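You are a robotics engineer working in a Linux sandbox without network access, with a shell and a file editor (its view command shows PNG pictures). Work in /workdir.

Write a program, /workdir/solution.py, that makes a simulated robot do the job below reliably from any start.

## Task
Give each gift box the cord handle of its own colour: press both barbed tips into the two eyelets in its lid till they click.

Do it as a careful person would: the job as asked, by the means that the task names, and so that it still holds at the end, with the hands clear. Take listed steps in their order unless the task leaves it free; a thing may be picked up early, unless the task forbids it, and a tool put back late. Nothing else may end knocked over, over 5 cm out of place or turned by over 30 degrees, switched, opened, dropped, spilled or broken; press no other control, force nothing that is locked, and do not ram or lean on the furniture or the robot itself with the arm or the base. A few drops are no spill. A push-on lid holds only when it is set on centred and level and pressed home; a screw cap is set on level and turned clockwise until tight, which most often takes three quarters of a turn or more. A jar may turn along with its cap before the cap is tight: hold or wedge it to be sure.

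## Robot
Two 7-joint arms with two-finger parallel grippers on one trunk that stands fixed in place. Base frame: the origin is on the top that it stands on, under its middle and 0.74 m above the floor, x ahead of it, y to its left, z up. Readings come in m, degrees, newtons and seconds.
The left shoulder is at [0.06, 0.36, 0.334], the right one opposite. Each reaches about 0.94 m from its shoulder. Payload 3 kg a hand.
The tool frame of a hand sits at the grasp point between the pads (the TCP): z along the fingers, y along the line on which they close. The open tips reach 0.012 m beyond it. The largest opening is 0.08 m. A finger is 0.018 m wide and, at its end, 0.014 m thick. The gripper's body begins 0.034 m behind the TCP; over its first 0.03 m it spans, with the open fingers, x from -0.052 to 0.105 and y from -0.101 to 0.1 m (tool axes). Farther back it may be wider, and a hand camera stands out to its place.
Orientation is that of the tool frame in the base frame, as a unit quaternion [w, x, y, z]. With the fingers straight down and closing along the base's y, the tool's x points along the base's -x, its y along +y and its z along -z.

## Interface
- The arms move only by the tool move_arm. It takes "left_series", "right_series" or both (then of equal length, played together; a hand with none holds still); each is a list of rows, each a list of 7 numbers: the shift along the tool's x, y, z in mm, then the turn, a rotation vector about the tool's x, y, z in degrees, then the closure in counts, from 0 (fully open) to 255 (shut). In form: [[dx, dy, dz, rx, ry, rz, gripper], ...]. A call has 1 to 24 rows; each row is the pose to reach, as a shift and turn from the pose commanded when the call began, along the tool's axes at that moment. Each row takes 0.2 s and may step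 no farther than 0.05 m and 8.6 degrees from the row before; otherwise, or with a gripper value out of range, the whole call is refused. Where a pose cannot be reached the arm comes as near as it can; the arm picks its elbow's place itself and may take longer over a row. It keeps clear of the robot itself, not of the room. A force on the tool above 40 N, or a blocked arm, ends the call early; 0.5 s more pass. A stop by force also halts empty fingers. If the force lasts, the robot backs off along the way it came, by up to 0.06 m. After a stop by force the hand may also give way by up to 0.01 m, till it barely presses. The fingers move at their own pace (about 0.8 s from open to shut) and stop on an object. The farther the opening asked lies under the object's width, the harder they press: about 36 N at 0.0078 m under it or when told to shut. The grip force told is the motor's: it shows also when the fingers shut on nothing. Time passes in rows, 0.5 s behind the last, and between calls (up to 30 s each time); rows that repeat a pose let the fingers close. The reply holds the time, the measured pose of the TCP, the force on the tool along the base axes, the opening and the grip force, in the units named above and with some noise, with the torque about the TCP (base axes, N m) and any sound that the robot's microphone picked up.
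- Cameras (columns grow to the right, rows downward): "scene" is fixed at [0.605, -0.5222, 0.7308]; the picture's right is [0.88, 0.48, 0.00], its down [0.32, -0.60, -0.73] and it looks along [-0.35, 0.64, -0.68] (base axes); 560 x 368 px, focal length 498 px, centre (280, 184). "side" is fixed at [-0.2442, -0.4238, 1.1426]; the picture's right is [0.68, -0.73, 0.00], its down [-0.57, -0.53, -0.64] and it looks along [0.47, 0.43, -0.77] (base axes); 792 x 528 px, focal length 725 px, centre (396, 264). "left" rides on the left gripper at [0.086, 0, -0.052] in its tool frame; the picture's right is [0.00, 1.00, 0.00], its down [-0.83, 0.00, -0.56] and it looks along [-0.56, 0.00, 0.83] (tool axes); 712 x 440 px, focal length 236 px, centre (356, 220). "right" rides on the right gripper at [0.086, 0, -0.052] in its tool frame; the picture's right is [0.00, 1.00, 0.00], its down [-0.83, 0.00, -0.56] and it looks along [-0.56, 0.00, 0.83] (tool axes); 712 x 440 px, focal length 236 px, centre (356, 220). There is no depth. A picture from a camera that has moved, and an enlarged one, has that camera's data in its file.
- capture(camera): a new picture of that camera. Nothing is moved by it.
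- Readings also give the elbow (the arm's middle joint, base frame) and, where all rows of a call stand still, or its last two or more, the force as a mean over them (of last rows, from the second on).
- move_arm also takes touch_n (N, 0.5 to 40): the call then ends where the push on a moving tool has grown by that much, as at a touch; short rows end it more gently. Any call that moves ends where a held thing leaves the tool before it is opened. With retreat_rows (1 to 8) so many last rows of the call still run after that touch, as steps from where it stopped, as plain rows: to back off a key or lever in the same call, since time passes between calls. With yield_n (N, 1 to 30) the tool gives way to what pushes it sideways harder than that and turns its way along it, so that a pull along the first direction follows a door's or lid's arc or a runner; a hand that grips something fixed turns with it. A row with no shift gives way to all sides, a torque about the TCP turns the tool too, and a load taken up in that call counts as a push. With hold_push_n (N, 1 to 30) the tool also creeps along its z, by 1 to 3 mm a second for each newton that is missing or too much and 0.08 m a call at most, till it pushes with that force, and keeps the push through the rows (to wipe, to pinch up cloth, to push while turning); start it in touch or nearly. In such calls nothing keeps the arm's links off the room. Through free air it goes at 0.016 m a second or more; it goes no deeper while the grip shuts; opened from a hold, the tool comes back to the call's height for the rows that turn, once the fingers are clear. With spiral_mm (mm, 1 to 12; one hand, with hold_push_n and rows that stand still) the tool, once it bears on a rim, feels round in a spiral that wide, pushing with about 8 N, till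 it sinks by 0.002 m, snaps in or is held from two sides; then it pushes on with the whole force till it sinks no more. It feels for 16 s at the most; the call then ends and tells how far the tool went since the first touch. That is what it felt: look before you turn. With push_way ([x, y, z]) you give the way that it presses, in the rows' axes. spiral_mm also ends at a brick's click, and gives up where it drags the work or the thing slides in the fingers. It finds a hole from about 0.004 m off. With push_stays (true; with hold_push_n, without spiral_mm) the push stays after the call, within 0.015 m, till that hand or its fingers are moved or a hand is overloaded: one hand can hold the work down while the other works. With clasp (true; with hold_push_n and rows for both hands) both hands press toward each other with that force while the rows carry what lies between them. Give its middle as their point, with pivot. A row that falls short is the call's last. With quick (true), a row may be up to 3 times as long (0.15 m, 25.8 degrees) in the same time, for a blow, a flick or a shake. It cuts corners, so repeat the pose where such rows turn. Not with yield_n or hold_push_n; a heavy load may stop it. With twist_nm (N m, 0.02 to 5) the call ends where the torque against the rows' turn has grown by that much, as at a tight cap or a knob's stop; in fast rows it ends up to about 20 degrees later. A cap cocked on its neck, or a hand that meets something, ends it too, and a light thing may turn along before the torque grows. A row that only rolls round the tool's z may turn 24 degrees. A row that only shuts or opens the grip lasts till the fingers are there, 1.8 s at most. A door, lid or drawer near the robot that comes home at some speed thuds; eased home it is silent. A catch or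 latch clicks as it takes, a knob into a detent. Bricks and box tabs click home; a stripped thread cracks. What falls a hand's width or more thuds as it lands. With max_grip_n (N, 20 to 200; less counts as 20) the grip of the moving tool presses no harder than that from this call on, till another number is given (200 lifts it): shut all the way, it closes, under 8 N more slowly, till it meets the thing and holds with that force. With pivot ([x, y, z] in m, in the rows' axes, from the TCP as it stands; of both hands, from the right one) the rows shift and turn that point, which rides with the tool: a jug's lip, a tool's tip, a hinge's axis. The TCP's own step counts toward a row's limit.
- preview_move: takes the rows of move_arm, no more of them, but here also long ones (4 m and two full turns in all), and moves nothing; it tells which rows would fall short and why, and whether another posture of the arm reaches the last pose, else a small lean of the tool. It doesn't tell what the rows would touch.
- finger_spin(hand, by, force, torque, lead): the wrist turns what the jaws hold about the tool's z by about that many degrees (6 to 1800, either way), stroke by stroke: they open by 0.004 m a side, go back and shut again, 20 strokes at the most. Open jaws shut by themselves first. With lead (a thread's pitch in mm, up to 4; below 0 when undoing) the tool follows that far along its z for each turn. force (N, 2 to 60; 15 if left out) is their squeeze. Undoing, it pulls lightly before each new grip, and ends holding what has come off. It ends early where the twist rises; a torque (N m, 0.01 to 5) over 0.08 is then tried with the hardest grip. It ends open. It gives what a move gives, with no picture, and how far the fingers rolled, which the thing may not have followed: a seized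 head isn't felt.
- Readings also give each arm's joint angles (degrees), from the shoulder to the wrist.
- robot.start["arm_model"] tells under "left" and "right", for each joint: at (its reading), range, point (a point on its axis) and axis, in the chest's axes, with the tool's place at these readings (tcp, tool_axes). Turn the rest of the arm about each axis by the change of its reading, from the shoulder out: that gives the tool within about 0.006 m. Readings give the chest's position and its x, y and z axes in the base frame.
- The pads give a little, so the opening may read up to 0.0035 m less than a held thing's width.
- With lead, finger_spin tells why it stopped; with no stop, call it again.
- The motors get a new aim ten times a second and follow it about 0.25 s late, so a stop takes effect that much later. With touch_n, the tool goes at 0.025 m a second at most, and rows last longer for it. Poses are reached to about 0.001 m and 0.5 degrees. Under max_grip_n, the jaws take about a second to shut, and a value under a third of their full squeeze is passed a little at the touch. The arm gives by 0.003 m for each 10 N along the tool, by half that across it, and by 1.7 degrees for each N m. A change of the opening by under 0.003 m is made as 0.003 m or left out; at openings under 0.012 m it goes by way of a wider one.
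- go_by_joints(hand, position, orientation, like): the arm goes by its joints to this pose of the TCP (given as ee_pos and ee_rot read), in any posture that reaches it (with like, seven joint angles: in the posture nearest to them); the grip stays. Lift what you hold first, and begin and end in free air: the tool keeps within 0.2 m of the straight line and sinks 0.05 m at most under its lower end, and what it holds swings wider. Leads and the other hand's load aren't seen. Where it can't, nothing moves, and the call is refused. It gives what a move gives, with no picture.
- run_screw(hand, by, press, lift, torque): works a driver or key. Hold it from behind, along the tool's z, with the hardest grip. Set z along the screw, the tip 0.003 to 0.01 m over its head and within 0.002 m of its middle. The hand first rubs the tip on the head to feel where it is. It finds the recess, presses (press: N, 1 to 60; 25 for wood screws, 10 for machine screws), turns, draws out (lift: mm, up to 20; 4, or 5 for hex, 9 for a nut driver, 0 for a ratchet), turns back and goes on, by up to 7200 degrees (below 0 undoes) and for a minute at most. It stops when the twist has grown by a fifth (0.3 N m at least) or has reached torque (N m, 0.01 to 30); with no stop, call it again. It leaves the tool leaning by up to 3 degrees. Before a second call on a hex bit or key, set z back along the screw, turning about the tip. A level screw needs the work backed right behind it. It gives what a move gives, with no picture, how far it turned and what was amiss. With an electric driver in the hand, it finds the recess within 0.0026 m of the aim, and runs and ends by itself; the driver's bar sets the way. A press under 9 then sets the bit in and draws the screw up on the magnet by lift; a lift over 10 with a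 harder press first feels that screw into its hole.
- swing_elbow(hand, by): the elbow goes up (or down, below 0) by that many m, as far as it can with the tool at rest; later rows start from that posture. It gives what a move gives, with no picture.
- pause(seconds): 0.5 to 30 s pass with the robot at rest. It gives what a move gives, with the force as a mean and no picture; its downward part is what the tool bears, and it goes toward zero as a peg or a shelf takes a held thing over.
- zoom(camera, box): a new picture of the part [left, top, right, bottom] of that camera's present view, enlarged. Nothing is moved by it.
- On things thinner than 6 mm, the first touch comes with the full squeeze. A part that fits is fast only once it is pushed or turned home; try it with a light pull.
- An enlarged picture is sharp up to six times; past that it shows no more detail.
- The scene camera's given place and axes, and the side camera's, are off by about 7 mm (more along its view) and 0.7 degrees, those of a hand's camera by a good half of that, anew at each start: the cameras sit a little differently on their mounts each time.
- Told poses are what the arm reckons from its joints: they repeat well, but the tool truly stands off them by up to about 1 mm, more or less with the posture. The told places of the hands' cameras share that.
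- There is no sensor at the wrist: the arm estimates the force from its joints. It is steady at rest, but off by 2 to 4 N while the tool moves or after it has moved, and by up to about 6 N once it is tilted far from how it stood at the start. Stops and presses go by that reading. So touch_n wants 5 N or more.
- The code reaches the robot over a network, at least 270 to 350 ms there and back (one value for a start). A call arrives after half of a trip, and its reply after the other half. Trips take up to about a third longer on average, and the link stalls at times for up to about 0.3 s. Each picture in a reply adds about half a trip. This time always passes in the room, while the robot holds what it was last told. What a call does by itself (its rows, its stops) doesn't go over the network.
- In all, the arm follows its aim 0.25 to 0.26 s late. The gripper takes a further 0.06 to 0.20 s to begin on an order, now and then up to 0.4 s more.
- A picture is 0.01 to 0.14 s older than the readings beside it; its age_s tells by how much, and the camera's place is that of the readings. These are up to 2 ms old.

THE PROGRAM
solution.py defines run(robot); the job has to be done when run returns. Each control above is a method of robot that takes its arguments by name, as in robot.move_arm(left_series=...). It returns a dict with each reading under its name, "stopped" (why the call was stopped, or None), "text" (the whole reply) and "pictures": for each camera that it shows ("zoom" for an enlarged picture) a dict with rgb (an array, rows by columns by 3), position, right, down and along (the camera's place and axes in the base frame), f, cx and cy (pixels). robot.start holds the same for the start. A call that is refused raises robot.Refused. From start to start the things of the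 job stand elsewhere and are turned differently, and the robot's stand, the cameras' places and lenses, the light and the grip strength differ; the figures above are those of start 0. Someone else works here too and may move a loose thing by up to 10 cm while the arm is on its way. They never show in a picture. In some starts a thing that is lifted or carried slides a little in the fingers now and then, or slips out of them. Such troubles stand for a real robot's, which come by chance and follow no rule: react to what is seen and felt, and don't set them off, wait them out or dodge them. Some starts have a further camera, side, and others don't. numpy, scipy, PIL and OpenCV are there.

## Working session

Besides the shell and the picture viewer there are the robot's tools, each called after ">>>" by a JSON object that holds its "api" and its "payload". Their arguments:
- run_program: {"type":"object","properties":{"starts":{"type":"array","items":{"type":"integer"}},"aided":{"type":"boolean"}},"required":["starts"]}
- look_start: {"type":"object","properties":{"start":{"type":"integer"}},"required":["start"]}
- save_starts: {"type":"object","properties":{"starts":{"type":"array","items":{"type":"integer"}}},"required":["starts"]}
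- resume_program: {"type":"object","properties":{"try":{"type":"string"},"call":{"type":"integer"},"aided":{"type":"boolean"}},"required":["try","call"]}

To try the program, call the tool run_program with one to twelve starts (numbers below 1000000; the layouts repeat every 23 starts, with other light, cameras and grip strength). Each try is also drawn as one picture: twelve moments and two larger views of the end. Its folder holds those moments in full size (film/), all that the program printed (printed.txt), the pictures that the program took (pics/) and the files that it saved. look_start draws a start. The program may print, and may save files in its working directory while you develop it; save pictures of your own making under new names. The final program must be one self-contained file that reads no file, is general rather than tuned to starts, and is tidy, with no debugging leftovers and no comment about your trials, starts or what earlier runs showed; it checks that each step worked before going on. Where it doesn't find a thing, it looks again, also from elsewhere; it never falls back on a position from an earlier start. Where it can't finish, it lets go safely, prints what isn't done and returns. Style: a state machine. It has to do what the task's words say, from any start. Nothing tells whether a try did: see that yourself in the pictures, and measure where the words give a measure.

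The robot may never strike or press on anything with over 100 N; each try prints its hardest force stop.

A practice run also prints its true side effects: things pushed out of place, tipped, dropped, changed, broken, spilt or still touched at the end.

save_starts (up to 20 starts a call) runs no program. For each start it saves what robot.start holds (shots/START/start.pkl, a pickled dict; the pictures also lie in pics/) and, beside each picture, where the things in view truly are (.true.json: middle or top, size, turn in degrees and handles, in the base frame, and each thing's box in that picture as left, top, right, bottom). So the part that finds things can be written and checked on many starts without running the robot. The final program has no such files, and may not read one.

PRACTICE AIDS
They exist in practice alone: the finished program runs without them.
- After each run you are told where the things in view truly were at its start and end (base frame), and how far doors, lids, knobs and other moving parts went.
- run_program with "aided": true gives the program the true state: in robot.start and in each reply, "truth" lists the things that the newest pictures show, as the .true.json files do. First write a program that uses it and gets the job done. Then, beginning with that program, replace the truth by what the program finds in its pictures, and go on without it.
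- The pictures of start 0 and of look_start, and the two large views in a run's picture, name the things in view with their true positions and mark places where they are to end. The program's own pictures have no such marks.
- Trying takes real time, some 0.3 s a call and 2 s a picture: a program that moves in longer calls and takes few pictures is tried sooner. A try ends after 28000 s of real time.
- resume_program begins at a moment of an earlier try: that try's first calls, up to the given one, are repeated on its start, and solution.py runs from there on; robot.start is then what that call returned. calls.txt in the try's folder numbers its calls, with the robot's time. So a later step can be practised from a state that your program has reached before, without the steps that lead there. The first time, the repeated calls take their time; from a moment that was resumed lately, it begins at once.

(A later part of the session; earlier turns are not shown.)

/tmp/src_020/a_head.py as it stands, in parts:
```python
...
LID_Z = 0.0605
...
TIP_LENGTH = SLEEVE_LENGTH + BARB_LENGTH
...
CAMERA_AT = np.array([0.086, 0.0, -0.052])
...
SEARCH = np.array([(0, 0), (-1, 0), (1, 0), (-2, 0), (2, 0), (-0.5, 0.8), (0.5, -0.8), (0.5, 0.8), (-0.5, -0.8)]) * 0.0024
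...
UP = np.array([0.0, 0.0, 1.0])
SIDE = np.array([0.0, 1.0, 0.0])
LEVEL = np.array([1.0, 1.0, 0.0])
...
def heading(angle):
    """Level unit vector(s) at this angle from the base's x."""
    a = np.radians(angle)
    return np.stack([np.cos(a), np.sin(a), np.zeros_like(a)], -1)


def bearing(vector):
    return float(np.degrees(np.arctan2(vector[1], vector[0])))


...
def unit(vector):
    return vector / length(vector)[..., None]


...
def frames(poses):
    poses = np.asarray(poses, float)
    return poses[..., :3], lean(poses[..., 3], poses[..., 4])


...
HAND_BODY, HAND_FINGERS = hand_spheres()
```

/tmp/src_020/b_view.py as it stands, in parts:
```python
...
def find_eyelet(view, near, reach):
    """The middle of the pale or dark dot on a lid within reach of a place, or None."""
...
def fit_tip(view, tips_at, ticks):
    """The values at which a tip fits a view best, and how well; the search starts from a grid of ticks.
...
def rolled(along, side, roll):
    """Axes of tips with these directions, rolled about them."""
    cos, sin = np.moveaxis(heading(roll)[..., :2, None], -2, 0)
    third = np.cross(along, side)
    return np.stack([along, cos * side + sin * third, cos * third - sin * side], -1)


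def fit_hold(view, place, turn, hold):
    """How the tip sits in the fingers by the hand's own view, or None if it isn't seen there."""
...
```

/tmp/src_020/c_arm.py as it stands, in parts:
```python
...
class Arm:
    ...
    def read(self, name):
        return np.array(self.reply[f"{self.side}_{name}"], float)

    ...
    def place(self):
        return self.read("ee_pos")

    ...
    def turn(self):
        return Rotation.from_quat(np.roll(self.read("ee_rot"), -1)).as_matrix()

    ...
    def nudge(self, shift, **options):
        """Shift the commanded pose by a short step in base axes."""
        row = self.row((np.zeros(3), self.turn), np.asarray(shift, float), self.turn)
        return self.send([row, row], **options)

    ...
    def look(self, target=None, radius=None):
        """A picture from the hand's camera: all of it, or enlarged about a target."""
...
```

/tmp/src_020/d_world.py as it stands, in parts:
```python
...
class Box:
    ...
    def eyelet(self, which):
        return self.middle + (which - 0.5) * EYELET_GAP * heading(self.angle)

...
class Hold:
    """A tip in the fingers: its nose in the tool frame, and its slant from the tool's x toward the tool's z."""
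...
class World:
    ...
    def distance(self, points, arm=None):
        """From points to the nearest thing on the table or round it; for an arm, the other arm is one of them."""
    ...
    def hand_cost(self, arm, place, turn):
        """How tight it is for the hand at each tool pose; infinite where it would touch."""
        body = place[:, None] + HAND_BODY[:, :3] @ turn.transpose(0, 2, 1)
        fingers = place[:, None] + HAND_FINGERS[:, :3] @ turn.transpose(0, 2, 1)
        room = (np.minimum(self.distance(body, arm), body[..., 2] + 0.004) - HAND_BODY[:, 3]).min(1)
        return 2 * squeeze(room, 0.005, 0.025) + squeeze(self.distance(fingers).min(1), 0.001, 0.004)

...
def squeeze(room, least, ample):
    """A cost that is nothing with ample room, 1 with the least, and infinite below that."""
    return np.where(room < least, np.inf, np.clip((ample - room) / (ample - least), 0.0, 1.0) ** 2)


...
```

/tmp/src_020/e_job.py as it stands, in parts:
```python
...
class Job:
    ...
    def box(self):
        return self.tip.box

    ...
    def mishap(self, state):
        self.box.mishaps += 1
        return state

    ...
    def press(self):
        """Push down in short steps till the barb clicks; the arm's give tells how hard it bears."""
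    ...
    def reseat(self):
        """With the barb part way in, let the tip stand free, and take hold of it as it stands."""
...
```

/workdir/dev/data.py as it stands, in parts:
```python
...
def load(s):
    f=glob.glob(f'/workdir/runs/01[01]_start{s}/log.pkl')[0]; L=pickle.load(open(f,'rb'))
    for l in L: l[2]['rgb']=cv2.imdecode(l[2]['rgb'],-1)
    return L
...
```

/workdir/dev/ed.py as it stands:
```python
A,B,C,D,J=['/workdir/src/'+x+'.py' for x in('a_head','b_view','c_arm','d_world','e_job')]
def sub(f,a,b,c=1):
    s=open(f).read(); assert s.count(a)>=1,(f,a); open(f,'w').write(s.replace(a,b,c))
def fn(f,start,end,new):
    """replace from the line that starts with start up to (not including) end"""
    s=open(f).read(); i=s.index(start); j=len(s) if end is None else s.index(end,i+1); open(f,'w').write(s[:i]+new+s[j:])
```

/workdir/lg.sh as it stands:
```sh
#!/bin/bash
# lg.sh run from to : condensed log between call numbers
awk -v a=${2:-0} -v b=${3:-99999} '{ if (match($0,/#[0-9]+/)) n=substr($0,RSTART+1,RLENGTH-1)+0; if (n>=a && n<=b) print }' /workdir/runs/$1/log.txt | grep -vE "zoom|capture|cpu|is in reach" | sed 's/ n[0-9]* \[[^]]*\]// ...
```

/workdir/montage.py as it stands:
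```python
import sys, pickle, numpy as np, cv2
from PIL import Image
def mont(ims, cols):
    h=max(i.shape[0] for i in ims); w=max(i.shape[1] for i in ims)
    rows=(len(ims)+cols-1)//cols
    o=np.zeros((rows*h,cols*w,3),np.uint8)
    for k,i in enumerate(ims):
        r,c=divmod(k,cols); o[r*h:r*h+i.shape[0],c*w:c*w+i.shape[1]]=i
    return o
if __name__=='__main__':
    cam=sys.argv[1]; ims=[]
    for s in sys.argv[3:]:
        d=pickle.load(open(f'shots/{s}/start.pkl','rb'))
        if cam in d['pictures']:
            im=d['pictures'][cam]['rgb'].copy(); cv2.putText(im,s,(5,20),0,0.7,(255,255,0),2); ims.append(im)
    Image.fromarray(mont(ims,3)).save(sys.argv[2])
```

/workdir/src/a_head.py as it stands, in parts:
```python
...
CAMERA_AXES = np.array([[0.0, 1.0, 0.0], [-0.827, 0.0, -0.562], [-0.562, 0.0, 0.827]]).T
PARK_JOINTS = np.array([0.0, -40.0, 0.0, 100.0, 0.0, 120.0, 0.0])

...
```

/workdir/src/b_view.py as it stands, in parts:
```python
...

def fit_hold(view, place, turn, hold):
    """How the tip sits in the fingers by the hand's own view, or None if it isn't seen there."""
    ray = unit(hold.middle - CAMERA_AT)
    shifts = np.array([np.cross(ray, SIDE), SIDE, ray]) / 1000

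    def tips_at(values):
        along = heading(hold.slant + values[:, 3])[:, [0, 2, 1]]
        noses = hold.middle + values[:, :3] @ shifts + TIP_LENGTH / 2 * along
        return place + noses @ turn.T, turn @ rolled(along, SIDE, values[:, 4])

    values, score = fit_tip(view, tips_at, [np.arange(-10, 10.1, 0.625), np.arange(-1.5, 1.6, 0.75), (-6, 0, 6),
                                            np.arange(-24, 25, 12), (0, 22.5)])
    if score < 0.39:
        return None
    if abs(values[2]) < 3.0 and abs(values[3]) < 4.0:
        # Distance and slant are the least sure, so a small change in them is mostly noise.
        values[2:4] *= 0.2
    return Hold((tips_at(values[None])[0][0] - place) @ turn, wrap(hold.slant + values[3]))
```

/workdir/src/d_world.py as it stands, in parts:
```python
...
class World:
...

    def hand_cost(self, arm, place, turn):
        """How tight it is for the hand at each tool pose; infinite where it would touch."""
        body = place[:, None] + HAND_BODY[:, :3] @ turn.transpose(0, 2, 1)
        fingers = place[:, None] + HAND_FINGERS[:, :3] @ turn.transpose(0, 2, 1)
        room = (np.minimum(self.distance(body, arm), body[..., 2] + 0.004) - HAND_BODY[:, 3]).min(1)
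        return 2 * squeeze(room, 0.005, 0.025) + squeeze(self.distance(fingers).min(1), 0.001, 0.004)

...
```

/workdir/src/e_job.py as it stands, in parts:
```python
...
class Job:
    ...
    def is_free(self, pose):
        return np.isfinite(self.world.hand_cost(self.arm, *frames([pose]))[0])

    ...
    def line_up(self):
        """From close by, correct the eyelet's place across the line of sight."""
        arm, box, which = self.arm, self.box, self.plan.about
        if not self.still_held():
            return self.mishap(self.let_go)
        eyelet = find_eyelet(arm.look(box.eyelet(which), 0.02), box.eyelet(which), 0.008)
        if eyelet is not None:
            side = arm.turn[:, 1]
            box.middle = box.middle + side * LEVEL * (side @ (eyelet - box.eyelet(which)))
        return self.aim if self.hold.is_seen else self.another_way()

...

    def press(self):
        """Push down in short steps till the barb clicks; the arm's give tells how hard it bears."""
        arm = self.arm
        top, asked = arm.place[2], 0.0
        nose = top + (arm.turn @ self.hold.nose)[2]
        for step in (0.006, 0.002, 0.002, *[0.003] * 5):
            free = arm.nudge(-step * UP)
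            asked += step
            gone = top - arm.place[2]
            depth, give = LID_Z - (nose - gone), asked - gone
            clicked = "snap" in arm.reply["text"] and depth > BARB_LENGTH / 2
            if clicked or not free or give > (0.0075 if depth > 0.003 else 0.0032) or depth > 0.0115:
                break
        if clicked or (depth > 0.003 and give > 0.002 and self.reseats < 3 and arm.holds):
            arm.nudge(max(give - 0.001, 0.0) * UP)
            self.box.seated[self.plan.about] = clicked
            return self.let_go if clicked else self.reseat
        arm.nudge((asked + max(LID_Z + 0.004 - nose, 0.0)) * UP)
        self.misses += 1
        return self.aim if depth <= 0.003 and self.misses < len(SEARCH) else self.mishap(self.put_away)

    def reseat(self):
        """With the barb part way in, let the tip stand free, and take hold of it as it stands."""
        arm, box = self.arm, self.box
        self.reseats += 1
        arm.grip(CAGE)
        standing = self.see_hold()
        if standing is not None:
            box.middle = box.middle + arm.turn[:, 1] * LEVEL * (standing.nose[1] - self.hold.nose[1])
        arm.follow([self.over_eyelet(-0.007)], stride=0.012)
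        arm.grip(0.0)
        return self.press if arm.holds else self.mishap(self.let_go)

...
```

```bash
cd /workdir && python - <<'E'
import pickle,numpy as np
np.set_printoptions(precision=2,suppress=True,linewidth=200)
o=pickle.load(open('/tmp/fa.pkl','rb'))+pickle.load(open('/tmp/fb.pkl','rb'))
print(len(o))
sc=np.array([x['sc'] for x in o]);sc2=np.array([x['sc2'] for x in o]);sc3=np.array([x['sc3'] for x in o])
print('free',np.percentile(sc,[0,1,5,25,50,100]),'fixed',np.percentile(sc2,[0,1,5,25,50,100]),'wrong',np.percentile(sc3,[0,25,50,75,95,99,100]))
e=np.array([x['err'] for x in o]);e2=np.array([x['err2'] for x in o])
print('err free',np.median(e,0),np.percentile(np.abs(e),[50,90,99],0))
print('err fixed',np.median(e2,0),np.percentile(np.abs(e2),[50,90,99],0))
for x in o:
    if x['sc']<0.41 or abs(x['v'][2])>2.5 or abs(x['v'][3])>3.5 or np.abs(x['err']).max()>2.5:
        print(x['run'][9:],x['n'],x['state'][:5],'free %.2f'%x['sc'],x['v'][:4],'err',x['err'],'%.1f'%x['ds'],'| fixed %.2f'%x['sc2'],x['v2'][:2],'err',x['err2'],'%.1f'%x['ds2'],'| wrong %.2f'%x['sc3'])
E
```

```text
451
free [0.24 0.34 0.42 0.49 0.52 0.65] fixed [0.27 0.33 0.4  0.47 0.5  0.63] wrong [0.21 0.27 0.3  0.33 0.42 0.5  0.56]
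err free [ 0.16  0.09 -0.03] [[0.67 0.57 0.6 ]
 [1.74 1.34 1.39]
 [2.89 1.9  3.  ]]
err fixed [0.07 0.12 0.01] [[0.56 0.56 0.48]
 [1.32 1.34 1.19]
 [2.54 1.88 2.06]]
1 231 locat free 0.37 [-0.57  1.73 -1.92  0.  ] err [ 1.84 -0.4  -0.25] 0.0 | fixed 0.34 [-0.68  1.7 ] err [ 0.45 -0.46  1.08] 0.0 | wrong 0.29
2 99 grasp free 0.55 [ 0.75 -0.41 -2.76 -0.36] err [ 1.29 -0.65 -0.34] -0.1 | fixed 0.42 [0.78 0.03] err [-0.94 -0.22  1.47] 0.3 | wrong 0.50
3 195 line_ free 0.53 [0.29 0.2  1.14 0.  ] err [-2.77 -1.36  1.54] 1.2 | fixed 0.49 [0.34 0.2 ] err [-1.92 -1.36  0.78] 1.2 | wrong 0.27
4 153 grasp free 0.39 [-0.47 -0.25  0.    0.  ] err [-1.74 -0.32 -0.49] -0.0 | fixed 0.39 [-0.47 -0.25] err [-1.74 -0.32 -0.48] 0.0 | wrong 0.27
4 155 carry free 0.41 [-0.22 -0.01  0.06  0.12] err [-1.05 -0.46 -0.79] 0.1 | fixed 0.41 [-0.23 -0.01] err [-0.98 -0.46 -0.86] -0.0 | wrong 0.27
4 281 grasp free 0.42 [-6.73  0.96  1.86 -5.52] err [0.01 1.1  0.12] -5.5 | fixed 0.37 [-6.33  0.55] err [-0.06  0.69 -0.18] 0.0 | wrong 0.28
4 288 locat free 0.39 [-1.11 -0.44  1.62 -0.12] err [-3.61 -0.1   4.7 ] 4.6 | fixed 0.37 [-0.99 -0.34] err [-2.5   0.    3.57] 4.7 | wrong 0.25
4 292 line_ free 0.41 [-0.83 -0.25 -1.32  2.88] err [-2.35  0.56  3.3 ] 8.1 | fixed 0.42 [-1.06 -0.28] err [-2.54  0.54  3.71] 5.3 | wrong 0.26
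4 295 aim free 0.37 [-0.62 -0.17  3.3  -2.76] err [-4.11 -0.12  5.22] 2.2 | fixed 0.39 [-0.14  0.1 ] err [-2.58  0.15  3.28] 5.0 | wrong 0.27
5 137 aim free 0.46 [-0.05 -0.17  2.7   2.76] err [-1.92 -0.82  2.06] 1.0 | fixed 0.42 [-0.16  0.33] err [ 0.83 -0.32 -0.21] -1.7 | wrong 0.33
5 257 grasp free 0.45 [0.34 0.17 2.76 0.  ] err [ 0.62  0.1  -0.61] -0.3 | fixed 0.40 [0.16 0.27] err [ 2.91  0.2  -2.17] -0.2 | wrong 0.27
5 331 locat free 0.50 [-0.4   0.1   2.52  1.08] err [-1.91 -0.26  2.02] 0.3 | fixed 0.47 [-0.5   0.17] err [ 0.34 -0.2   0.27] -0.7 | wrong 0.31
7 177 locat free 0.51 [-1.39 -1.22 -2.94 -0.36] err [ 1.39 -0.25 -1.4 ] -1.4 | fixed 0.45 [-1.31 -1.22] err [-0.89 -0.23  0.63] -1.0 | wrong 0.34
7 213 locat free 0.46 [1.04 1.15 2.7  1.44] err [-3.06  0.8   1.55] 1.4 | fixed 0.45 [0.83 1.02] err [-0.52  0.67 -0.31] 0.0 | wrong 0.30
8 47 locat free 0.31 [ 0.97 -0.92  3.06  6.6 ] err [-4.43 -2.14  2.71] 6.6 | fixed 0.51 [0.26 0.34] err [-0.32 -0.88 -0.32] 0.0 | wrong 0.25
8 172 locat free 0.34 [ 0.64 -0.34  1.38  0.  ] err [-0.51  0.21  1.11] 0.0 | fixed 0.33 [ 0.62 -0.01] err [0.53 0.52 0.2 ] 0.0 | wrong 0.30
8 178 line_ free 0.39 [ 0.06 -1.06  0.   -1.56] err [ 0.54  0.17 -0.81] -4.6 | fixed 0.36 [ 0.09 -1.  ] err [ 0.2   0.24 -0.46] -3.0 | wrong 0.29
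8 181 carry free 0.35 [ 0.85 -0.52  1.92  0.  ] err [-1.82  0.3   1.56] 2.8 | fixed 0.33 [ 0.77 -0.45] err [-0.34  0.35  0.33] 2.7 | wrong 0.28
8 208 locat free 0.51 [-0.42  0.27  0.54 -6.6 ] err [-0.54 -0.47  0.54] 0.7 | fixed 0.40 [0.34 0.17] err [-1.94 -0.56  1.19] 7.2 | wrong 0.31
8 300 resea free 0.24 [  3.89  -0.34  -0.6  -19.68] err [ 2.44 -0.47 -6.82] -19.7 | fixed 0.30 [ 1.74 -0.34] err [ 0.02 -0.47  0.41] 0.0 | wrong 0.23
8 308 resea free 0.27 [1.47 0.85 0.66 1.08] err [-0.59 -0.49  0.23] 1.3 | fixed 0.27 [1.37 0.85] err [ 0.21 -0.49 -0.36] 0.2 | wrong 0.24
9 167 grasp free 0.40 [-0.28 -0.65 -1.14 -1.08] err [-0.98 -0.83 -1.28] -1.1 | fixed 0.38 [-0.23 -0.51] err [-2.09 -0.68 -0.32] -0.0 | wrong 0.25
9 169 carry free 0.40 [ 0.62 -0.1  -1.32 -0.12] err [-1.3  -0.78 -2.18] -0.4 | fixed 0.38 [0.56 0.  ] err [-2.3  -0.69 -1.26] -0.3 | wrong 0.27
9 262 carry free 0.57 [-0.47  0.41 -1.32 -1.08] err [-0.28  0.29 -2.54] -1.3 | fixed 0.51 [-0.5   0.41] err [-1.52  0.28 -1.44] -0.3 | wrong 0.40
31 99 carry free 0.49 [ 0.14  0.24  0.   -1.2 ] err [ 2.56  0.26 -0.92] -1.2 | fixed 0.49 [0.34 0.24] err [ 2.44  0.26 -0.7 ] 0.0 | wrong 0.30
31 200 locat free 0.39 [ 1.32 -0.07  2.7   2.64] err [-2.9   0.84  1.48] 2.6 | fixed 0.38 [ 0.95 -0.14] err [-0.    0.75 -0.55] 0.0 | wrong 0.32
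31 245 carry free 0.41 [-0.21 -0.25  0.    0.  ] err [1.77 1.14 0.18] 0.0 | fixed 0.41 [-0.22 -0.25] err [1.78 1.14 0.19] 0.0 | wrong 0.26
31 253 locat free 0.37 [ 0.86 -0.79 -0.06  1.08] err [ 0.65 -0.33 -0.39] 0.1 | fixed 0.36 [ 0.76 -0.79] err [ 0.9  -0.33 -0.53] -1.0 | wrong 0.29
31 257 line_ free 0.39 [ 1.68 -0.52  2.22  2.76] err [-2.43  0.75  2.37] 4.5 | fixed 0.38 [ 1.25 -0.52] err [0.13 0.72 0.62] 1.8 | wrong 0.28
31 260 carry free 0.41 [ 0.66 -0.49  1.38  1.08] err [-1.07  0.31  0.96] 2.8 | fixed 0.37 [ 0.62 -0.42] err [ 0.23  0.36 -0.16] 1.8 | wrong 0.28
31 338 resea free 0.33 [-8.7  -0.44  1.38  1.56] err [ 2.88  1.44 11.05] 0.6 | fixed 0.32 [-8.48 -0.51] err [4.16 1.36 9.67] -1.0 | wrong 0.28
```

```bash
cd /workdir && grep -h "heard" runs/*/log.txt | sed 's/.*<\(.*heard[^>]*\)>.*/\1/' | sed 's/[0-9.]\+/N/g' | sort | uniq -c; grep -c "heard" runs/020*/log.txt; cat dev/press.py; python dev/press.py 020_start8 020_start31 020_start4 | head -70
```

```text
    116 heard: snap
      3 heard: thud
runs/020_start1/log.txt:6
runs/020_start10/log.txt:6
runs/020_start11/log.txt:6
runs/020_start2/log.txt:6
runs/020_start3/log.txt:6
runs/020_start31/log.txt:6
runs/020_start4/log.txt:6
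runs/020_start5/log.txt:6
runs/020_start6/log.txt:6
runs/020_start7/log.txt:6
runs/020_start8/log.txt:6
runs/020_start9/log.txt:6
import sys,re,glob,numpy as np
for run in sys.argv[1:]:
    L=open(f'/workdir/runs/{run}/log.txt').read().split('\n'); on=False
    for l in L:
        if not l.startswith(' '):
            if on: print(run[-8:],' '.join(o))
            on=l.startswith('press'); o=[]; continue
        m=re.search(r'move_arm . n(\d+) \[([^\]]*)\] -> \[([^\]]*)\] F \[([^\]]*)\]',l)
        if on and m:
            p=np.array(m[3].split(),float); F=np.array(m[4].split(),float)
            o.append('%.1f/%.0f%s%s'%(p[2]*1000,F[2],'*' if 'snap' in l else '','!' if 'STOP' in l else ''))
0_start8 90.3/1 88.9/7 87.9/6 85.1/10 83.8/16 79.6/12* 79.6/7
0_start8 89.7/-1 88.2/2 86.9/3 84.5/6 83.2/12 78.7/8* 78.7/3
0_start8 89.4/4 88.5/8 87.1/9 84.7/8 83.9/14 79.0/11* 78.9/7
0_start8 89.4/4 88.4/6 87.4/8 84.4/9 83.6/12 82.9/15 82.5/21 82.6/5
0_start8 83.3/13 83.1/16 82.4/20 82.5/6
0_start8 84.2/13 83.8/16 80.0/14* 80.0/7
0_start8 88.6/1 87.1/6 86.0/7 83.4/9 82.2/15 78.0/10* 78.0/3
0_start8 89.1/1 87.6/3 86.6/5 84.0/8 82.8/12 78.7/9* 78.7/5
_start31 90.5/2 89.0/4 86.7/4 85.3/10 83.9/16 79.8/11* 79.9/5
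_start31 87.1/1 85.8/4 84.6/6 82.1/8 80.6/15 76.6/12* 76.6/6
_start31 90.0/-1 88.2/2 87.0/3 84.3/2 83.1/9 81.9/14 78.0/10* 78.0/6
_start31 87.7/1 86.3/4 85.3/5 83.0/6 81.5/11 77.5/7* 77.5/3
_start31 87.6/0 86.4/4 84.5/2 83.3/8 82.3/12 81.8/20 81.8/1
_start31 81.3/14 77.6/8* 77.7/2
_start31 89.6/-2 88.3/1 87.3/3 84.7/5 83.4/8 82.8/14 78.4/10* 78.5/1
0_start4 89.3/-1 88.4/2 87.4/3 84.9/6 83.7/11 79.3/8* 79.3/2
0_start4 89.6/4 88.3/7 85.5/8 84.4/12 83.1/17 78.9/12* 78.9/6
0_start4 89.1/4 88.1/5 85.4/7 84.3/11 82.8/19 78.8/13* 78.8/8
0_start4 93.8/5 93.8/8 98.8/-1
0_start4 93.9/3 93.9/8 99.2/0
0_start4 93.6/6 93.6/11 98.7/0
0_start4 93.7/5 93.7/10 93.6/14 98.0/-0
0_start4 93.7/2 93.7/9 93.6/14 98.7/0
0_start4 93.8/4 93.7/9 93.7/14 98.0/0
0_start4 93.1/1 91.9/3 90.4/6 87.9/6 86.6/11 85.6/16 82.9/16* 83.3/5
0_start4 89.9/1 89.0/3 88.1/5 85.7/6 84.4/11 80.0/9* 80.0/4
0_start4 95.0/1 93.9/3 92.5/6 90.6/9 90.3/17 88.8/22 83.9/16* 83.9/6
```

```bash
cd /workdir && grep -l "left the tool" runs/*/log.txt runs/*/printed.txt 2>/dev/null; grep -h "TRUTH moved" runs/*/log.txt | head -20; ls runs | tr '\n' ' '
```

```text
runs/013_start1/log.txt
runs/016_start8/log.txt
    TRUTH moved purple gift box [ 0.317  0.124  0.03  -0.087] -> [ 0.321  0.126  0.03  -0.09 ]
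    TRUTH moved purple gift box [ 0.449  0.236  0.03  -0.078] -> [ 0.448  0.239  0.03  -0.077]
    TRUTH moved pink gift box [ 0.435  0.044  0.03  -0.084] -> [ 0.435  0.051  0.03  -0.085]
    TRUTH moved pink gift box [ 0.435  0.051  0.03  -0.085] -> [ 0.433  0.056  0.03  -0.084]
    TRUTH moved pink gift box [ 0.433  0.056  0.03  -0.084] -> [ 0.432  0.065  0.046 -0.081]
    TRUTH moved pink gift box [ 0.432  0.065  0.046 -0.081] -> [ 0.432  0.059  0.036 -0.081]
    TRUTH moved pink gift box [ 0.432  0.059  0.036 -0.081] -> [ 0.432  0.058  0.03  -0.08 ]
    TRUTH moved pink gift box [ 0.432  0.058  0.03  -0.08 ] -> [ 0.428  0.065  0.049 -0.075]
    TRUTH moved pink gift box [ 0.428  0.065  0.049 -0.075] -> [ 0.43   0.061  0.03  -0.076]
    TRUTH moved pink gift box [ 0.43   0.061  0.03  -0.076] -> [ 0.426  0.06   0.03  -0.073]
    TRUTH moved pink gift box [ 0.426  0.06   0.03  -0.073] -> [ 0.424  0.06   0.037 -0.071]
    TRUTH moved pink gift box [ 0.424  0.06   0.037 -0.071] -> [ 0.424  0.059  0.033 -0.072]
    TRUTH moved pink gift box [ 0.424  0.059  0.033 -0.072] -> [ 0.424  0.057  0.03  -0.072]
    TRUTH moved pink gift box [ 0.424  0.057  0.03  -0.072] -> [ 0.421  0.058  0.04  -0.068]
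    TRUTH moved pink gift box [ 0.421  0.058  0.04  -0.068] -> [ 0.424  0.061  0.039 -0.069]
    TRUTH moved pink gift box [ 0.424  0.061  0.039 -0.069] -> [ 0.426  0.059  0.034 -0.071]
    TRUTH moved pink gift box [ 0.426  0.059  0.034 -0.071] -> [ 0.426  0.059  0.03  -0.072]
    TRUTH moved pink gift box [ 0.426  0.059  0.03  -0.072] -> [ 0.424  0.054  0.03  -0.065]
    TRUTH moved pink gift box [ 0.424  0.054  0.03  -0.065] -> [ 0.423  0.049  0.03  -0.064]
    TRUTH moved green gift box [ 0.429 -0.172  0.03  -0.111] -> [ 0.429 -0.169  0.035 -0.112]
002_start0 003_start0 004_start0 005_start0 006_start0 007_start0 008_start0 009_start0 010_start0 010_start5 011_start1 011_start10 011_start11 011_start2 011_start3 011_start4 011_start6 011_start7 011_start8 011_start9 012_start0 012_start4 013_start0 013_start1 013_start2 013_start3 013_start5 013_start6 013_start7 013_start8 014_start0 014_start7 015_start0 015_start3 016_start0 016_start5 016_start7 016_start8 017_start8 018_start0 018_start1 018_start31 018_start5 018_start54 018_start8 019_start0 020_start1 020_start10 020_start11 020_start2 020_start3 020_start31 020_start4 020_start5 020_start6 020_start7 020_start8 020_start9 
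```

```bash
cd /workdir && for r in 013_start1 016_start8; do n=$(grep "left the tool" runs/$r/log.txt | head -1 | sed 's/.*#\([0-9]*\) .*/\1/'); echo $r $n; ./lg.sh $r $((n-14)) $((n+6)) 230; done; grep -n "thud" runs/*/log.txt | cut -c1-200
```

```text
013_start1 353
 #339 617.3 go_by_joints l -> [0.2993 0.3601 0.6852] F [ 1.1 0.3 -1.9] w 0.0278 q [ 0. -40. 0. 100. -0. 120. 0.]
 #340 619.9 go_by_joints r -> [ 0.2824 -0.1403 0.34 ] F [-0.2 -1.4 -2.4] w 0.0278 q [ 53. -36. 12. 154. -33. 78. -60.]
 #342 622.5 move_arm r -> [ 0.2831 -0.1394 0.1254] F [ 0.7 0.7 -0.7] w 0.0278 q [ 45. -4. 16. 161. -53. 52. -28.]
 #345 625.0 move_arm r -> [ 0.2817 -0.1417 0.051 ] F [ 0. 0.3 -2.1] w 0.0278 q [ 44. 13. 14. 157. -67. 49. -13.]
 #347 627.8 move_arm r -> [ 0.2823 -0.1415 0.0179] F [-1. -1.6 4.7] w 0.0277 q [ 45. 21. 13. 153. -72. 48. -7.]
grasp @627.8 #347
 #348 629.4 move_arm r -> [ 0.2834 -0.1404 0.0179] F [1.3 0. 7.1] w 0.0115 q [ 45. 21. 13. 153. -72. 48. -7.]
 #349 630.4 move_arm r -> [ 0.282 -0.142 0.0477] F [-0.8 -0.1 -3. ] w 0.0115 q [ 44. 14. 15. 156. -66. 49. -12.]
 hold [15.0748 0. 29.2523] 42.1 -> None
carry @630.4 #350
 #351 633.5 move_arm r -> [ 0.2822 -0.141 0.3404] F [-0.7 1. -2. ] w 0.0115 q [ 52. -36. 14. 154. -32. 79. -60.]
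 hold [15.0748 0. 29.2523] 42.1 -> None
 #353 637.0 go_by_joints r -> [ 0.2796 -0.0538 0.3137] F [ 0.3 0.5 -2.6] w 0.0000 q [ 45. -22. 16. 143. -10. 71. -48.] STOPPED stopped (right hand): the held thing left the tool; the commanded pose is now the measured one <heard: 
 plan right hue -22 cost 5.2 first [ 0.33 0.052 0.32 70. 12.885] last [ 0.402 -0.142 0.145 70. 47.885] about 0
carry @637.0 #353
 #354 638.0 move_arm r -> [ 0.2797 -0.0542 0.3413] F [-0.4 -0.4 -3.2] w 0.0000 q [ 45. -24. 15. 140. -10. 75. -49.] <heard: thud>
 plan right hue -22 cost 5.2 first [ 0.33 0.052 0.32 70. 12.885] last [ 0.402 -0.142 0.145 70. 47.885] about 0
let_go @638.0 #354
 #355 639.9 move_arm r -> [ 0.2797 -0.0542 0.3409] F [-0.5 -0.6 -2.1] w 0.0280 q [ 45. -24. 15. 140. -10. 75. -49.]
survey @639.9 #355
 #356 643.1 go_by_joints r -> [0.3632 0.0005 0.4214] F [ 0. -0.3 -0.7] w 0.0280 q [ 38. -7. 6. 112. 14. 90. 42.]
 boxes -80 [0.4206 0.1026] 118.5 [1 1] m0; -22 [ 0.4143 -0.0572] 101.1 [0 0] m4; 131 [ 0.4522 -0.2759] 75.8 [0 0] m12
 tips -22 [0.043 0.037] 128 s1.04 c0; 131 [ 0.227 -0.222] -167 s0.99 c0
choose @643.1 #357
 #358 646.6 go_by_joints r -> [ 0.2989 -0.3606 0.6857] F [ 0.4 -0.7 -1.7] w 0.0280 q [ 0. -40. -0. 100. -0. 120. 0.]
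 plan right hue -22 cost 5.2 first [ 0.33 0.052 0.32 70. 12.885] last [ 0.402 -0.142 0.145 70. 47.885] about 0
survey @646.6 #358
 #359 649.5 go_by_joints l -> [0.3634 0.0005 0.4216] F [ 1.7 -0.3 -1.9] w 0.0278 q [ 38. -7. 5. 112. 14. 90. 42.]
016_start8 109
 boxes -78 [0.3519 0.2484] 84.3 [0 0] m0; -22 [0.345 0.0841] 90.1 [0 0] m0; 130 [ 0.3271 -0.0531] 93.4 [0 0] m1
carry @212.8 #96
 #97 216.2 move_arm r -> [ 0.2412 -0.2544 0.3398] F [-0.8 1.6 0. ] w 0.0109 q [ 16. -50. 1. 158. 14. 95. -151.]
 hold [19.9245 -0.1634 22.9742] 18.5 -> [19.7805 -0.2309 22.8013] 18.5
 plan right hue 130 cost 6.3 first [ 0.241 -0.254 0.32 165. 27.221] last [ 0.329 -0.156 0.129 90. 62.221] about 0
lay_down @216.2 #98
 #99 236.7 go_by_joints r -> [ 0.2997 -0.36 0.6851] F [0. 0.3 0.6] w 0.0109 q [ -0. -40. 0. 100. 0. 120. -0.]
 #100 go_by_joints REFUSED it found no way there; nothing moved
 #101 238.1 go_by_joints r -> [ 0.2996 -0.3598 0.6851] F [-0.1 0.4 0.6] w 0.0109 q [ -0. -40. 0. 100. 0. 120. -0.]
 #102 go_by_joints REFUSED it found no way there; nothing moved
 #103 241.3 go_by_joints r -> [ 0.3645 -0.2392 0.6776] F [ 1.8 -0.5 4.2] w 0.0109 q [ 63. -48. -12. 114. -34. 95. -30.]
 #104 go_by_joints REFUSED it found no way there; nothing moved
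 #105 243.6 go_by_joints r -> [ 0.3328 -0.1582 0.6925] F [-0.2 -0.4 0.7] w 0.0109 q [ 46. -51. 2. 124. -24. 72. -69.]
 #106 go_by_joints REFUSED it found no way there; nothing moved
 #107 249.1 go_by_joints r -> [0.2753 0.2186 0.3199] F [-0.7 0. 1.8] w 0.0109 q [32. 21. 37. 97. 5. 73. 67.]
 #109 252.8 move_arm r -> [0.1876 0.0986 0.0678] F [-0.6 0.7 1.4] w 0.0000 q [ 33. 25. 36. 137. 6. 29. 62.] STOPPED stopped in row 14 (right hand): the held thing left the tool; the commanded pose is now the measured one
 #110 255.7 move_arm r -> [0.1735 0.0796 0.0219] F [1.4 0.3 2.4] w 0.0000 q [ 36. 30. 32. 140. 4. 22. 62.]
 plan right hue 130 cost 7.3 first [ 0.276 0.218 0.32 360. -18.539] last [ 0.179 0.08 0.14 360. -36. ] about 
regrip @255.7 #110
 #111 257.5 move_arm r -> [0.1737 0.0797 0.022 ] F [1.4 0.3 2.3] w 0.0180 q [ 36. 30. 32. 140. 4. 22. 62.]
 #112 259.1 move_arm r -> [0.1798 0.0808 0.018 ] F [-0.6 0.6 7.4] w 0.0178 q [ 22. 40. 40. 133. 11. 35. 49.]
grasp @259.1 #112
 #113 260.9 move_arm r -> [0.1802 0.0815 0.0179] F [-2.3 1.5 5.2] w 0.0000 q [ 23. 40. 40. 132. 10. 35. 50.]
let_go @260.9 #113
 #114 263.2 move_arm r -> [0.1803 0.0815 0.0184] F [-0.1 0.6 1.6] w 0.0279 q [ 22. 40. 40. 132. 11. 35. 50.]
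 #115 265.2 move_arm r -> [0.2146 0.0808 0.0902] F [ 1.4 -0.1 -0.1] w 0.0281 q [ 16. 29. 45. 132. 14. 46. 48.]
runs/013_start1/log.txt:666:    #353 637.0 go_by_joints r like [ 34. -15.  22. 140.  13.  43. -23.] -> [ 0.2796 -0.0538  0.3137] F [ 0.3  0.5 -2.6] w 0.0000 q [ 45. -22.  16. 143. -10.  71. -48.] STOP
runs/013_start1/log.txt:670:    #354 638.0 move_arm r n1 [  8.8  -0.1 -24.8  -0.1   0.   -0.1 255. ] -> [ 0.2797 -0.0542  0.3413] F [-0.4 -0.4 -3.2] w 0.0000 q [ 45. -24.  15. 140. -10.  75. -49.] <he
runs/013_start5/log.txt:492:    #266 451.0 move_arm l n3 [  0.    0.    0.    0.    0.    0.  165.8] -> [ 0.2428 -0.1341  0.1292] F [ 1.  -0.7 -2. ] w 0.0281 q [  69.   14.    2.  137. -103.   26.  -4
```

```bash
cd /workdir && ls runs/013_start6 runs/013_start6/film; cat runs/013_start6/printed.txt | tail -30 | cut -c1-300; cat dev/data.py | head -40
```

```text
runs/013_start6:
calls.txt
film
film.png
log.txt
pics
printed.txt
shots.pkl
solution.py

runs/013_start6/film:
00_0s.png
01_36s.png
02_65s.png
03_104s.png
04_153s.png
05_218s.png
06_279s.png
07_396s.png
08_553s.png
09_722s.png
10_801s.png
11_931s.png
Not done: 2 of 2 tips aren't in the box at [ 0.44 -0.09].
Not done: 2 of 2 tips aren't in the box at [ 0.41 -0.28].
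931 s ScagClmPo ScagCLo ScagClmPo ScagCLo ScagCLo ScagCLo ScagCLo ScagCLo Scao Scao ScaScagCLo ScaScao ScaScagCLo ScagCLo ScagCLo ScagCLo ScagCLo ScagCLo ScagCLo ScagCLo ScagCLo ScagCLo ScagCLo ScagCLo SF [2, 0, 0]
import pickle,cv2,glob,numpy as np
from PIL import Image
import sys; sys.path.insert(0,'/workdir')
from montage import mont
np.set_printoptions(precision=4,suppress=True,linewidth=200)
def load(s):
    f=glob.glob(f'/workdir/runs/01[01]_start{s}/log.pkl')[0]; L=pickle.load(open(f,'rb'))
    for l in L: l[2]['rgb']=cv2.imdecode(l[2]['rgb'],-1)
    return L
def show(ims,cols,scale=1.0,labels=None):
    ims=[cv2.resize(i,None,fx=scale,fy=scale,interpolation=cv2.INTER_AREA if scale<1 else cv2.INTER_LINEAR) for i in ims]
    if labels:
        for i,l in zip(ims,labels): cv2.putText(i,str(l),(4,14),0,0.5,(255,255,0),1)
    Image.fromarray(mont(ims,cols)).save('/tmp/m.png')
```

View /workdir/runs/013_start6/film.png

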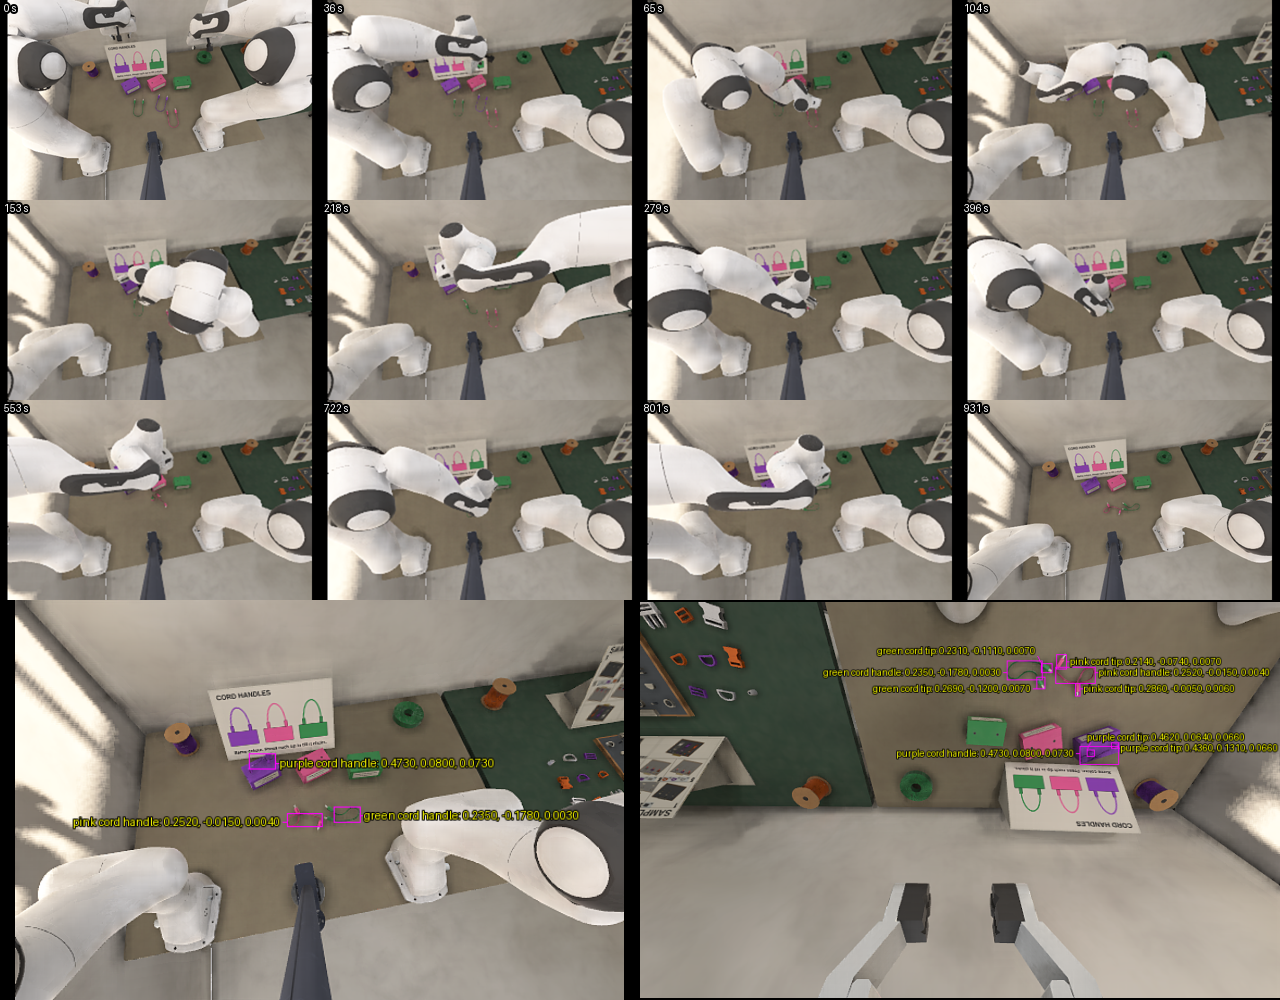

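```bash
cd /workdir && python - <<'E'
import sys; sys.path.insert(0,'dev')
from ed import *
fn(B,'def fit_hold(',None,'''def fit_hold(view, place, turn, hold):
    """How the tip sits in the fingers by the hand's own view, or None if it isn't seen there.

    Its distance and slant are the least sure, so they are changed only where that fits clearly better.
    """
    ray = unit(hold.middle - CAMERA_AT)
    shifts = np.array([np.cross(ray, SIDE), SIDE, ray]) / 1000

    def tips_at(values):
        roll, across, side, farther, slant = np.pad(values, ((0, 0), (0, 5 - values.shape[1]))).T
        along = heading(hold.slant + slant)[:, [0, 2, 1]]
        noses = hold.middle + np.c_[across, side, farther] @ shifts + TIP_LENGTH / 2 * along
        return place + noses @ turn.T, turn @ rolled(along, SIDE, roll)

    ticks = [(0, 22.5), np.arange(-10, 10.1, 0.625), np.arange(-1.5, 1.6, 0.75)]
    values, score = fit_tip(view, tips_at, ticks)
    others, other_score = fit_tip(view, tips_at, ticks + [(-6, 0, 6), np.arange(-24, 25, 12)])
    if other_score > max(score + 0.07, 0.39):
        values = others
    elif score < (0.29 if abs(values[1]) < 3.0 else 0.35):
        return None
    nose, axes = (part[0] for part in tips_at(values[None]))
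    return Hold((nose - place) @ turn, bearing((axes[:, 0] @ turn)[::2]))
''')
sub(J,'''        eyelet = find_eyelet(arm.look(box.eyelet(which), 0.02), box.eyelet(which), 0.008)
        if eyelet is not None:
            side = arm.turn[:, 1]
            box.middle = box.middle + side * LEVEL * (side @ (eyelet - box.eyelet(which)))
''','''        eyelet = find_eyelet(arm.look(box.eyelet(which), 0.02), box.eyelet(which), 0.004)
        side = arm.turn[:, 1] * LEVEL
        if eyelet is not None and abs(side @ (eyelet - box.eyelet(which))) < 0.0017:
            box.middle = box.middle + side * (side @ (eyelet - box.eyelet(which)))
''')
fn(J,'    def press(self):','    def reseat(self):','''    def press(self):
        """Push down in short steps till the barb clicks; the arm's give tells how hard it bears."""
        arm = self.arm
        top, at_rest, asked, depth = arm.place[2], arm.read("wrist_force"), 0.0, 0.0
        nose = top + (arm.turn @ self.hold.nose)[2]
        for step in (0.006, 0.002, 0.002, *[0.003] * 5):
            sideways = SIDE_GIVE * (arm.read("wrist_force") - at_rest) * LEVEL * (depth > 0.003)
            free = arm.nudge(sideways - step * UP)
            asked += step
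            gone = top - arm.place[2]
            depth, give = LID_Z - (nose - gone), asked - gone
            most_give = 0.0075 + 0.001 * self.reseats if depth > 0.003 else 0.0032
            if "snap" in arm.reply["text"]:
                arm.nudge(-0.0025 * UP)
                arm.nudge(max(asked + 0.0015 - (top - arm.place[2]), 0.0) * UP)
                self.box.seated[self.plan.about] = True
                return self.let_go
            if not free or give > most_give or depth > 0.0115:
                break
        if depth > 0.003 and give > 0.002 and self.reseats < 3 and arm.holds:
            arm.nudge((give - 0.001) * UP)
            return self.reseat
        arm.nudge((asked + max(LID_Z + 0.004 - nose, 0.0)) * UP)
        self.misses += 1
        return self.aim if depth <= 0.003 and self.misses < len(SEARCH) else self.mishap(self.put_away)

''')
sub(A,'PARK_JOINTS =','SIDE_GIVE = 0.0001  # m per N\nPARK_JOINTS =')
sub(D,'''    def hand_cost(self, arm, place, turn):
''','''    def hand_cost(self, arm, place, turn, slack=0.0):
''')
sub(D,'''        room = (np.minimum(self.distance(body, arm), body[..., 2] + 0.004) - HAND_BODY[:, 3]).min(1)
        return 2 * squeeze(room, 0.005, 0.025) + squeeze(self.distance(fingers).min(1), 0.001, 0.004)''',
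'''        room = (np.minimum(self.distance(body, arm) + slack, body[..., 2] + 0.004) - HAND_BODY[:, 3]).min(1)
        return 2 * squeeze(room, 0.005, 0.025) + squeeze(self.distance(fingers).min(1) + slack / 3, 0.001, 0.004)''')
sub(J,"hand_cost(self.arm, *frames([pose]))[0])","hand_cost(self.arm, *frames([pose]), slack=0.003)[0])")
E
grep -n "wrist_force\|F \[" runs/020_start8/log.txt | sed -n 1,3p; ./lg.sh 020_start8 290 312 200
```

```text
2:    #1 1.9 move_arm r n6 [  60.     0.  -166.9    0.     0.     0.   165.8] -> [0.4664 0.0113 0.4501] F [-0.6 -0.9  0.7] w 0.0281 q [ 35.  -2.   7. 104.   0.  78.  42.]
3:    #2 3.6 move_arm l n4 [  60.    -0.1 -102.     0.     0.    -0.   165.8] -> [0.4087 0.4894 0.4498] F [-0.3  1.9  0.1] w 0.0279 q [-18. -34.  -2. 134.  -1.  80. -19.]
4:    #3 5.6 go_by_joints l like [ 16. -52.  -1. 110.  -1. 100. -10.] -> [0.2947 0.304  0.7121] F [0.1 2.5 0.6] w 0.0279 q [ 16. -52.  -1. 110.  -1. 100. -10.]
 hold [15.5125 0.4233 28.3036] 42.5 -> [15.4658 0.3567 28.6074] 42.5
press @463.4 #290
 #291 465.7 move_arm r -> [0.3488 0.2775 0.0894] F [ 0.2 -1.5 4. ] w 0.0111 q [ 94. 50. -28. 115. 9. -23. 24.]
 #292 466.9 move_arm r -> [0.3488 0.2776 0.0884] F [ 0.5 -1.9 5.6] w 0.0109 q [ 94. 50. -28. 115. 9. -23. 24.]
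 #293 468.2 move_arm r -> [0.3489 0.2774 0.0874] F [ 0.8 -2.2 7.6] w 0.0109 q [ 94. 50. -28. 115. 9. -24. 24.]
 #294 469.4 move_arm r -> [0.3486 0.2777 0.0844] F [ 2.2 -4. 8.7] w 0.0109 q [ 94. 50. -28. 115. 9. -24. 24.]
 #295 470.6 move_arm r -> [0.3487 0.2776 0.0836] F [ 1.4 -5. 12. ] w 0.0109 q [ 94. 51. -28. 115. 9. -24. 24.]
 #296 471.9 move_arm r -> [0.3487 0.2777 0.0829] F [ 0.5 -4.5 15.4] w 0.0109 q [ 94. 51. -28. 115. 9. -24. 24.]
 #297 473.1 move_arm r -> [0.3488 0.278 0.0825] F [-0.9 -6. 20.7] w 0.0109 q [ 94. 51. -28. 114. 10. -25. 24.]
 #298 474.3 move_arm r -> [0.3489 0.278 0.0826] F [0. 1.3 4.8] w 0.0111 q [ 94. 51. -28. 114. 9. -24. 24.]
reseat @474.3 #298
 #299 476.0 move_arm r -> [0.3489 0.2779 0.0817] F [-0.8 0.1 2.5] w 0.0181 q [ 94. 50. -27. 114. 9. -24. 24.]
 hold [15.4658 0.3567 28.6074] 42.5 -> None
 #301 478.1 move_arm r -> [0.3492 0.2772 0.0839] F [2. 0.5 1. ] w 0.0181 q [ 94. 50. -27. 115. 8. -24. 24.]
 #302 479.9 move_arm r -> [0.3489 0.2771 0.0839] F [ 0.1 -0.6 3.2] w 0.0112 q [ 94. 50. -28. 115. 9. -24. 24.]
press @479.9 #302
 #303 481.2 move_arm r -> [0.3489 0.2777 0.0833] F [ 0. -4.4 13.4] w 0.0112 q [ 94. 50. -28. 115. 9. -24. 24.]
 #304 482.4 move_arm r -> [0.3489 0.2776 0.0831] F [ 1.6 -2.3 16.2] w 0.0112 q [ 94. 51. -28. 115. 9. -24. 24.]
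 #305 483.6 move_arm r -> [0.3487 0.2774 0.0824] F [ 1.5 -2.9 19.8] w 0.0112 q [ 94. 51. -28. 115. 10. -25. 24.]
 #306 484.9 move_arm r -> [0.3485 0.2772 0.0825] F [ 1.5 -0.4 6.5] w 0.0112 q [ 94. 50. -27. 115. 9. -24. 24.]
reseat @484.9 #306
 #307 486.4 move_arm r -> [0.3492 0.2765 0.0814] F [-0.4 0.3 3.9] w 0.0183 q [ 94. 50. -27. 115. 9. -24. 24.]
 hold [15.4658 0.3567 28.6074] 42.5 -> None
 #309 488.6 move_arm r -> [0.3483 0.2776 0.0845] F [ 1.2 -0.7 2.4] w 0.0183 q [ 94. 50. -27. 115. 9. -23. 24.]
 #310 490.2 move_arm r -> [0.3485 0.2775 0.0844] F [ 1. -1. 2.3] w 0.0109 q [ 94. 50. -27. 115. 9. -23. 24.]
press @490.2 #310
 #311 491.4 move_arm r -> [0.3486 0.2776 0.0842] F [-0.8 -4.2 13. ] w 0.0109 q [ 94. 50. -27. 115. 9. -24. 24.]
 #312 492.6 move_arm r -> [0.3488 0.2778 0.0838] F [-0.4 -4.9 15.9] w 0.0109 q [ 94. 50. -27. 115. 9. -24. 24.]
```

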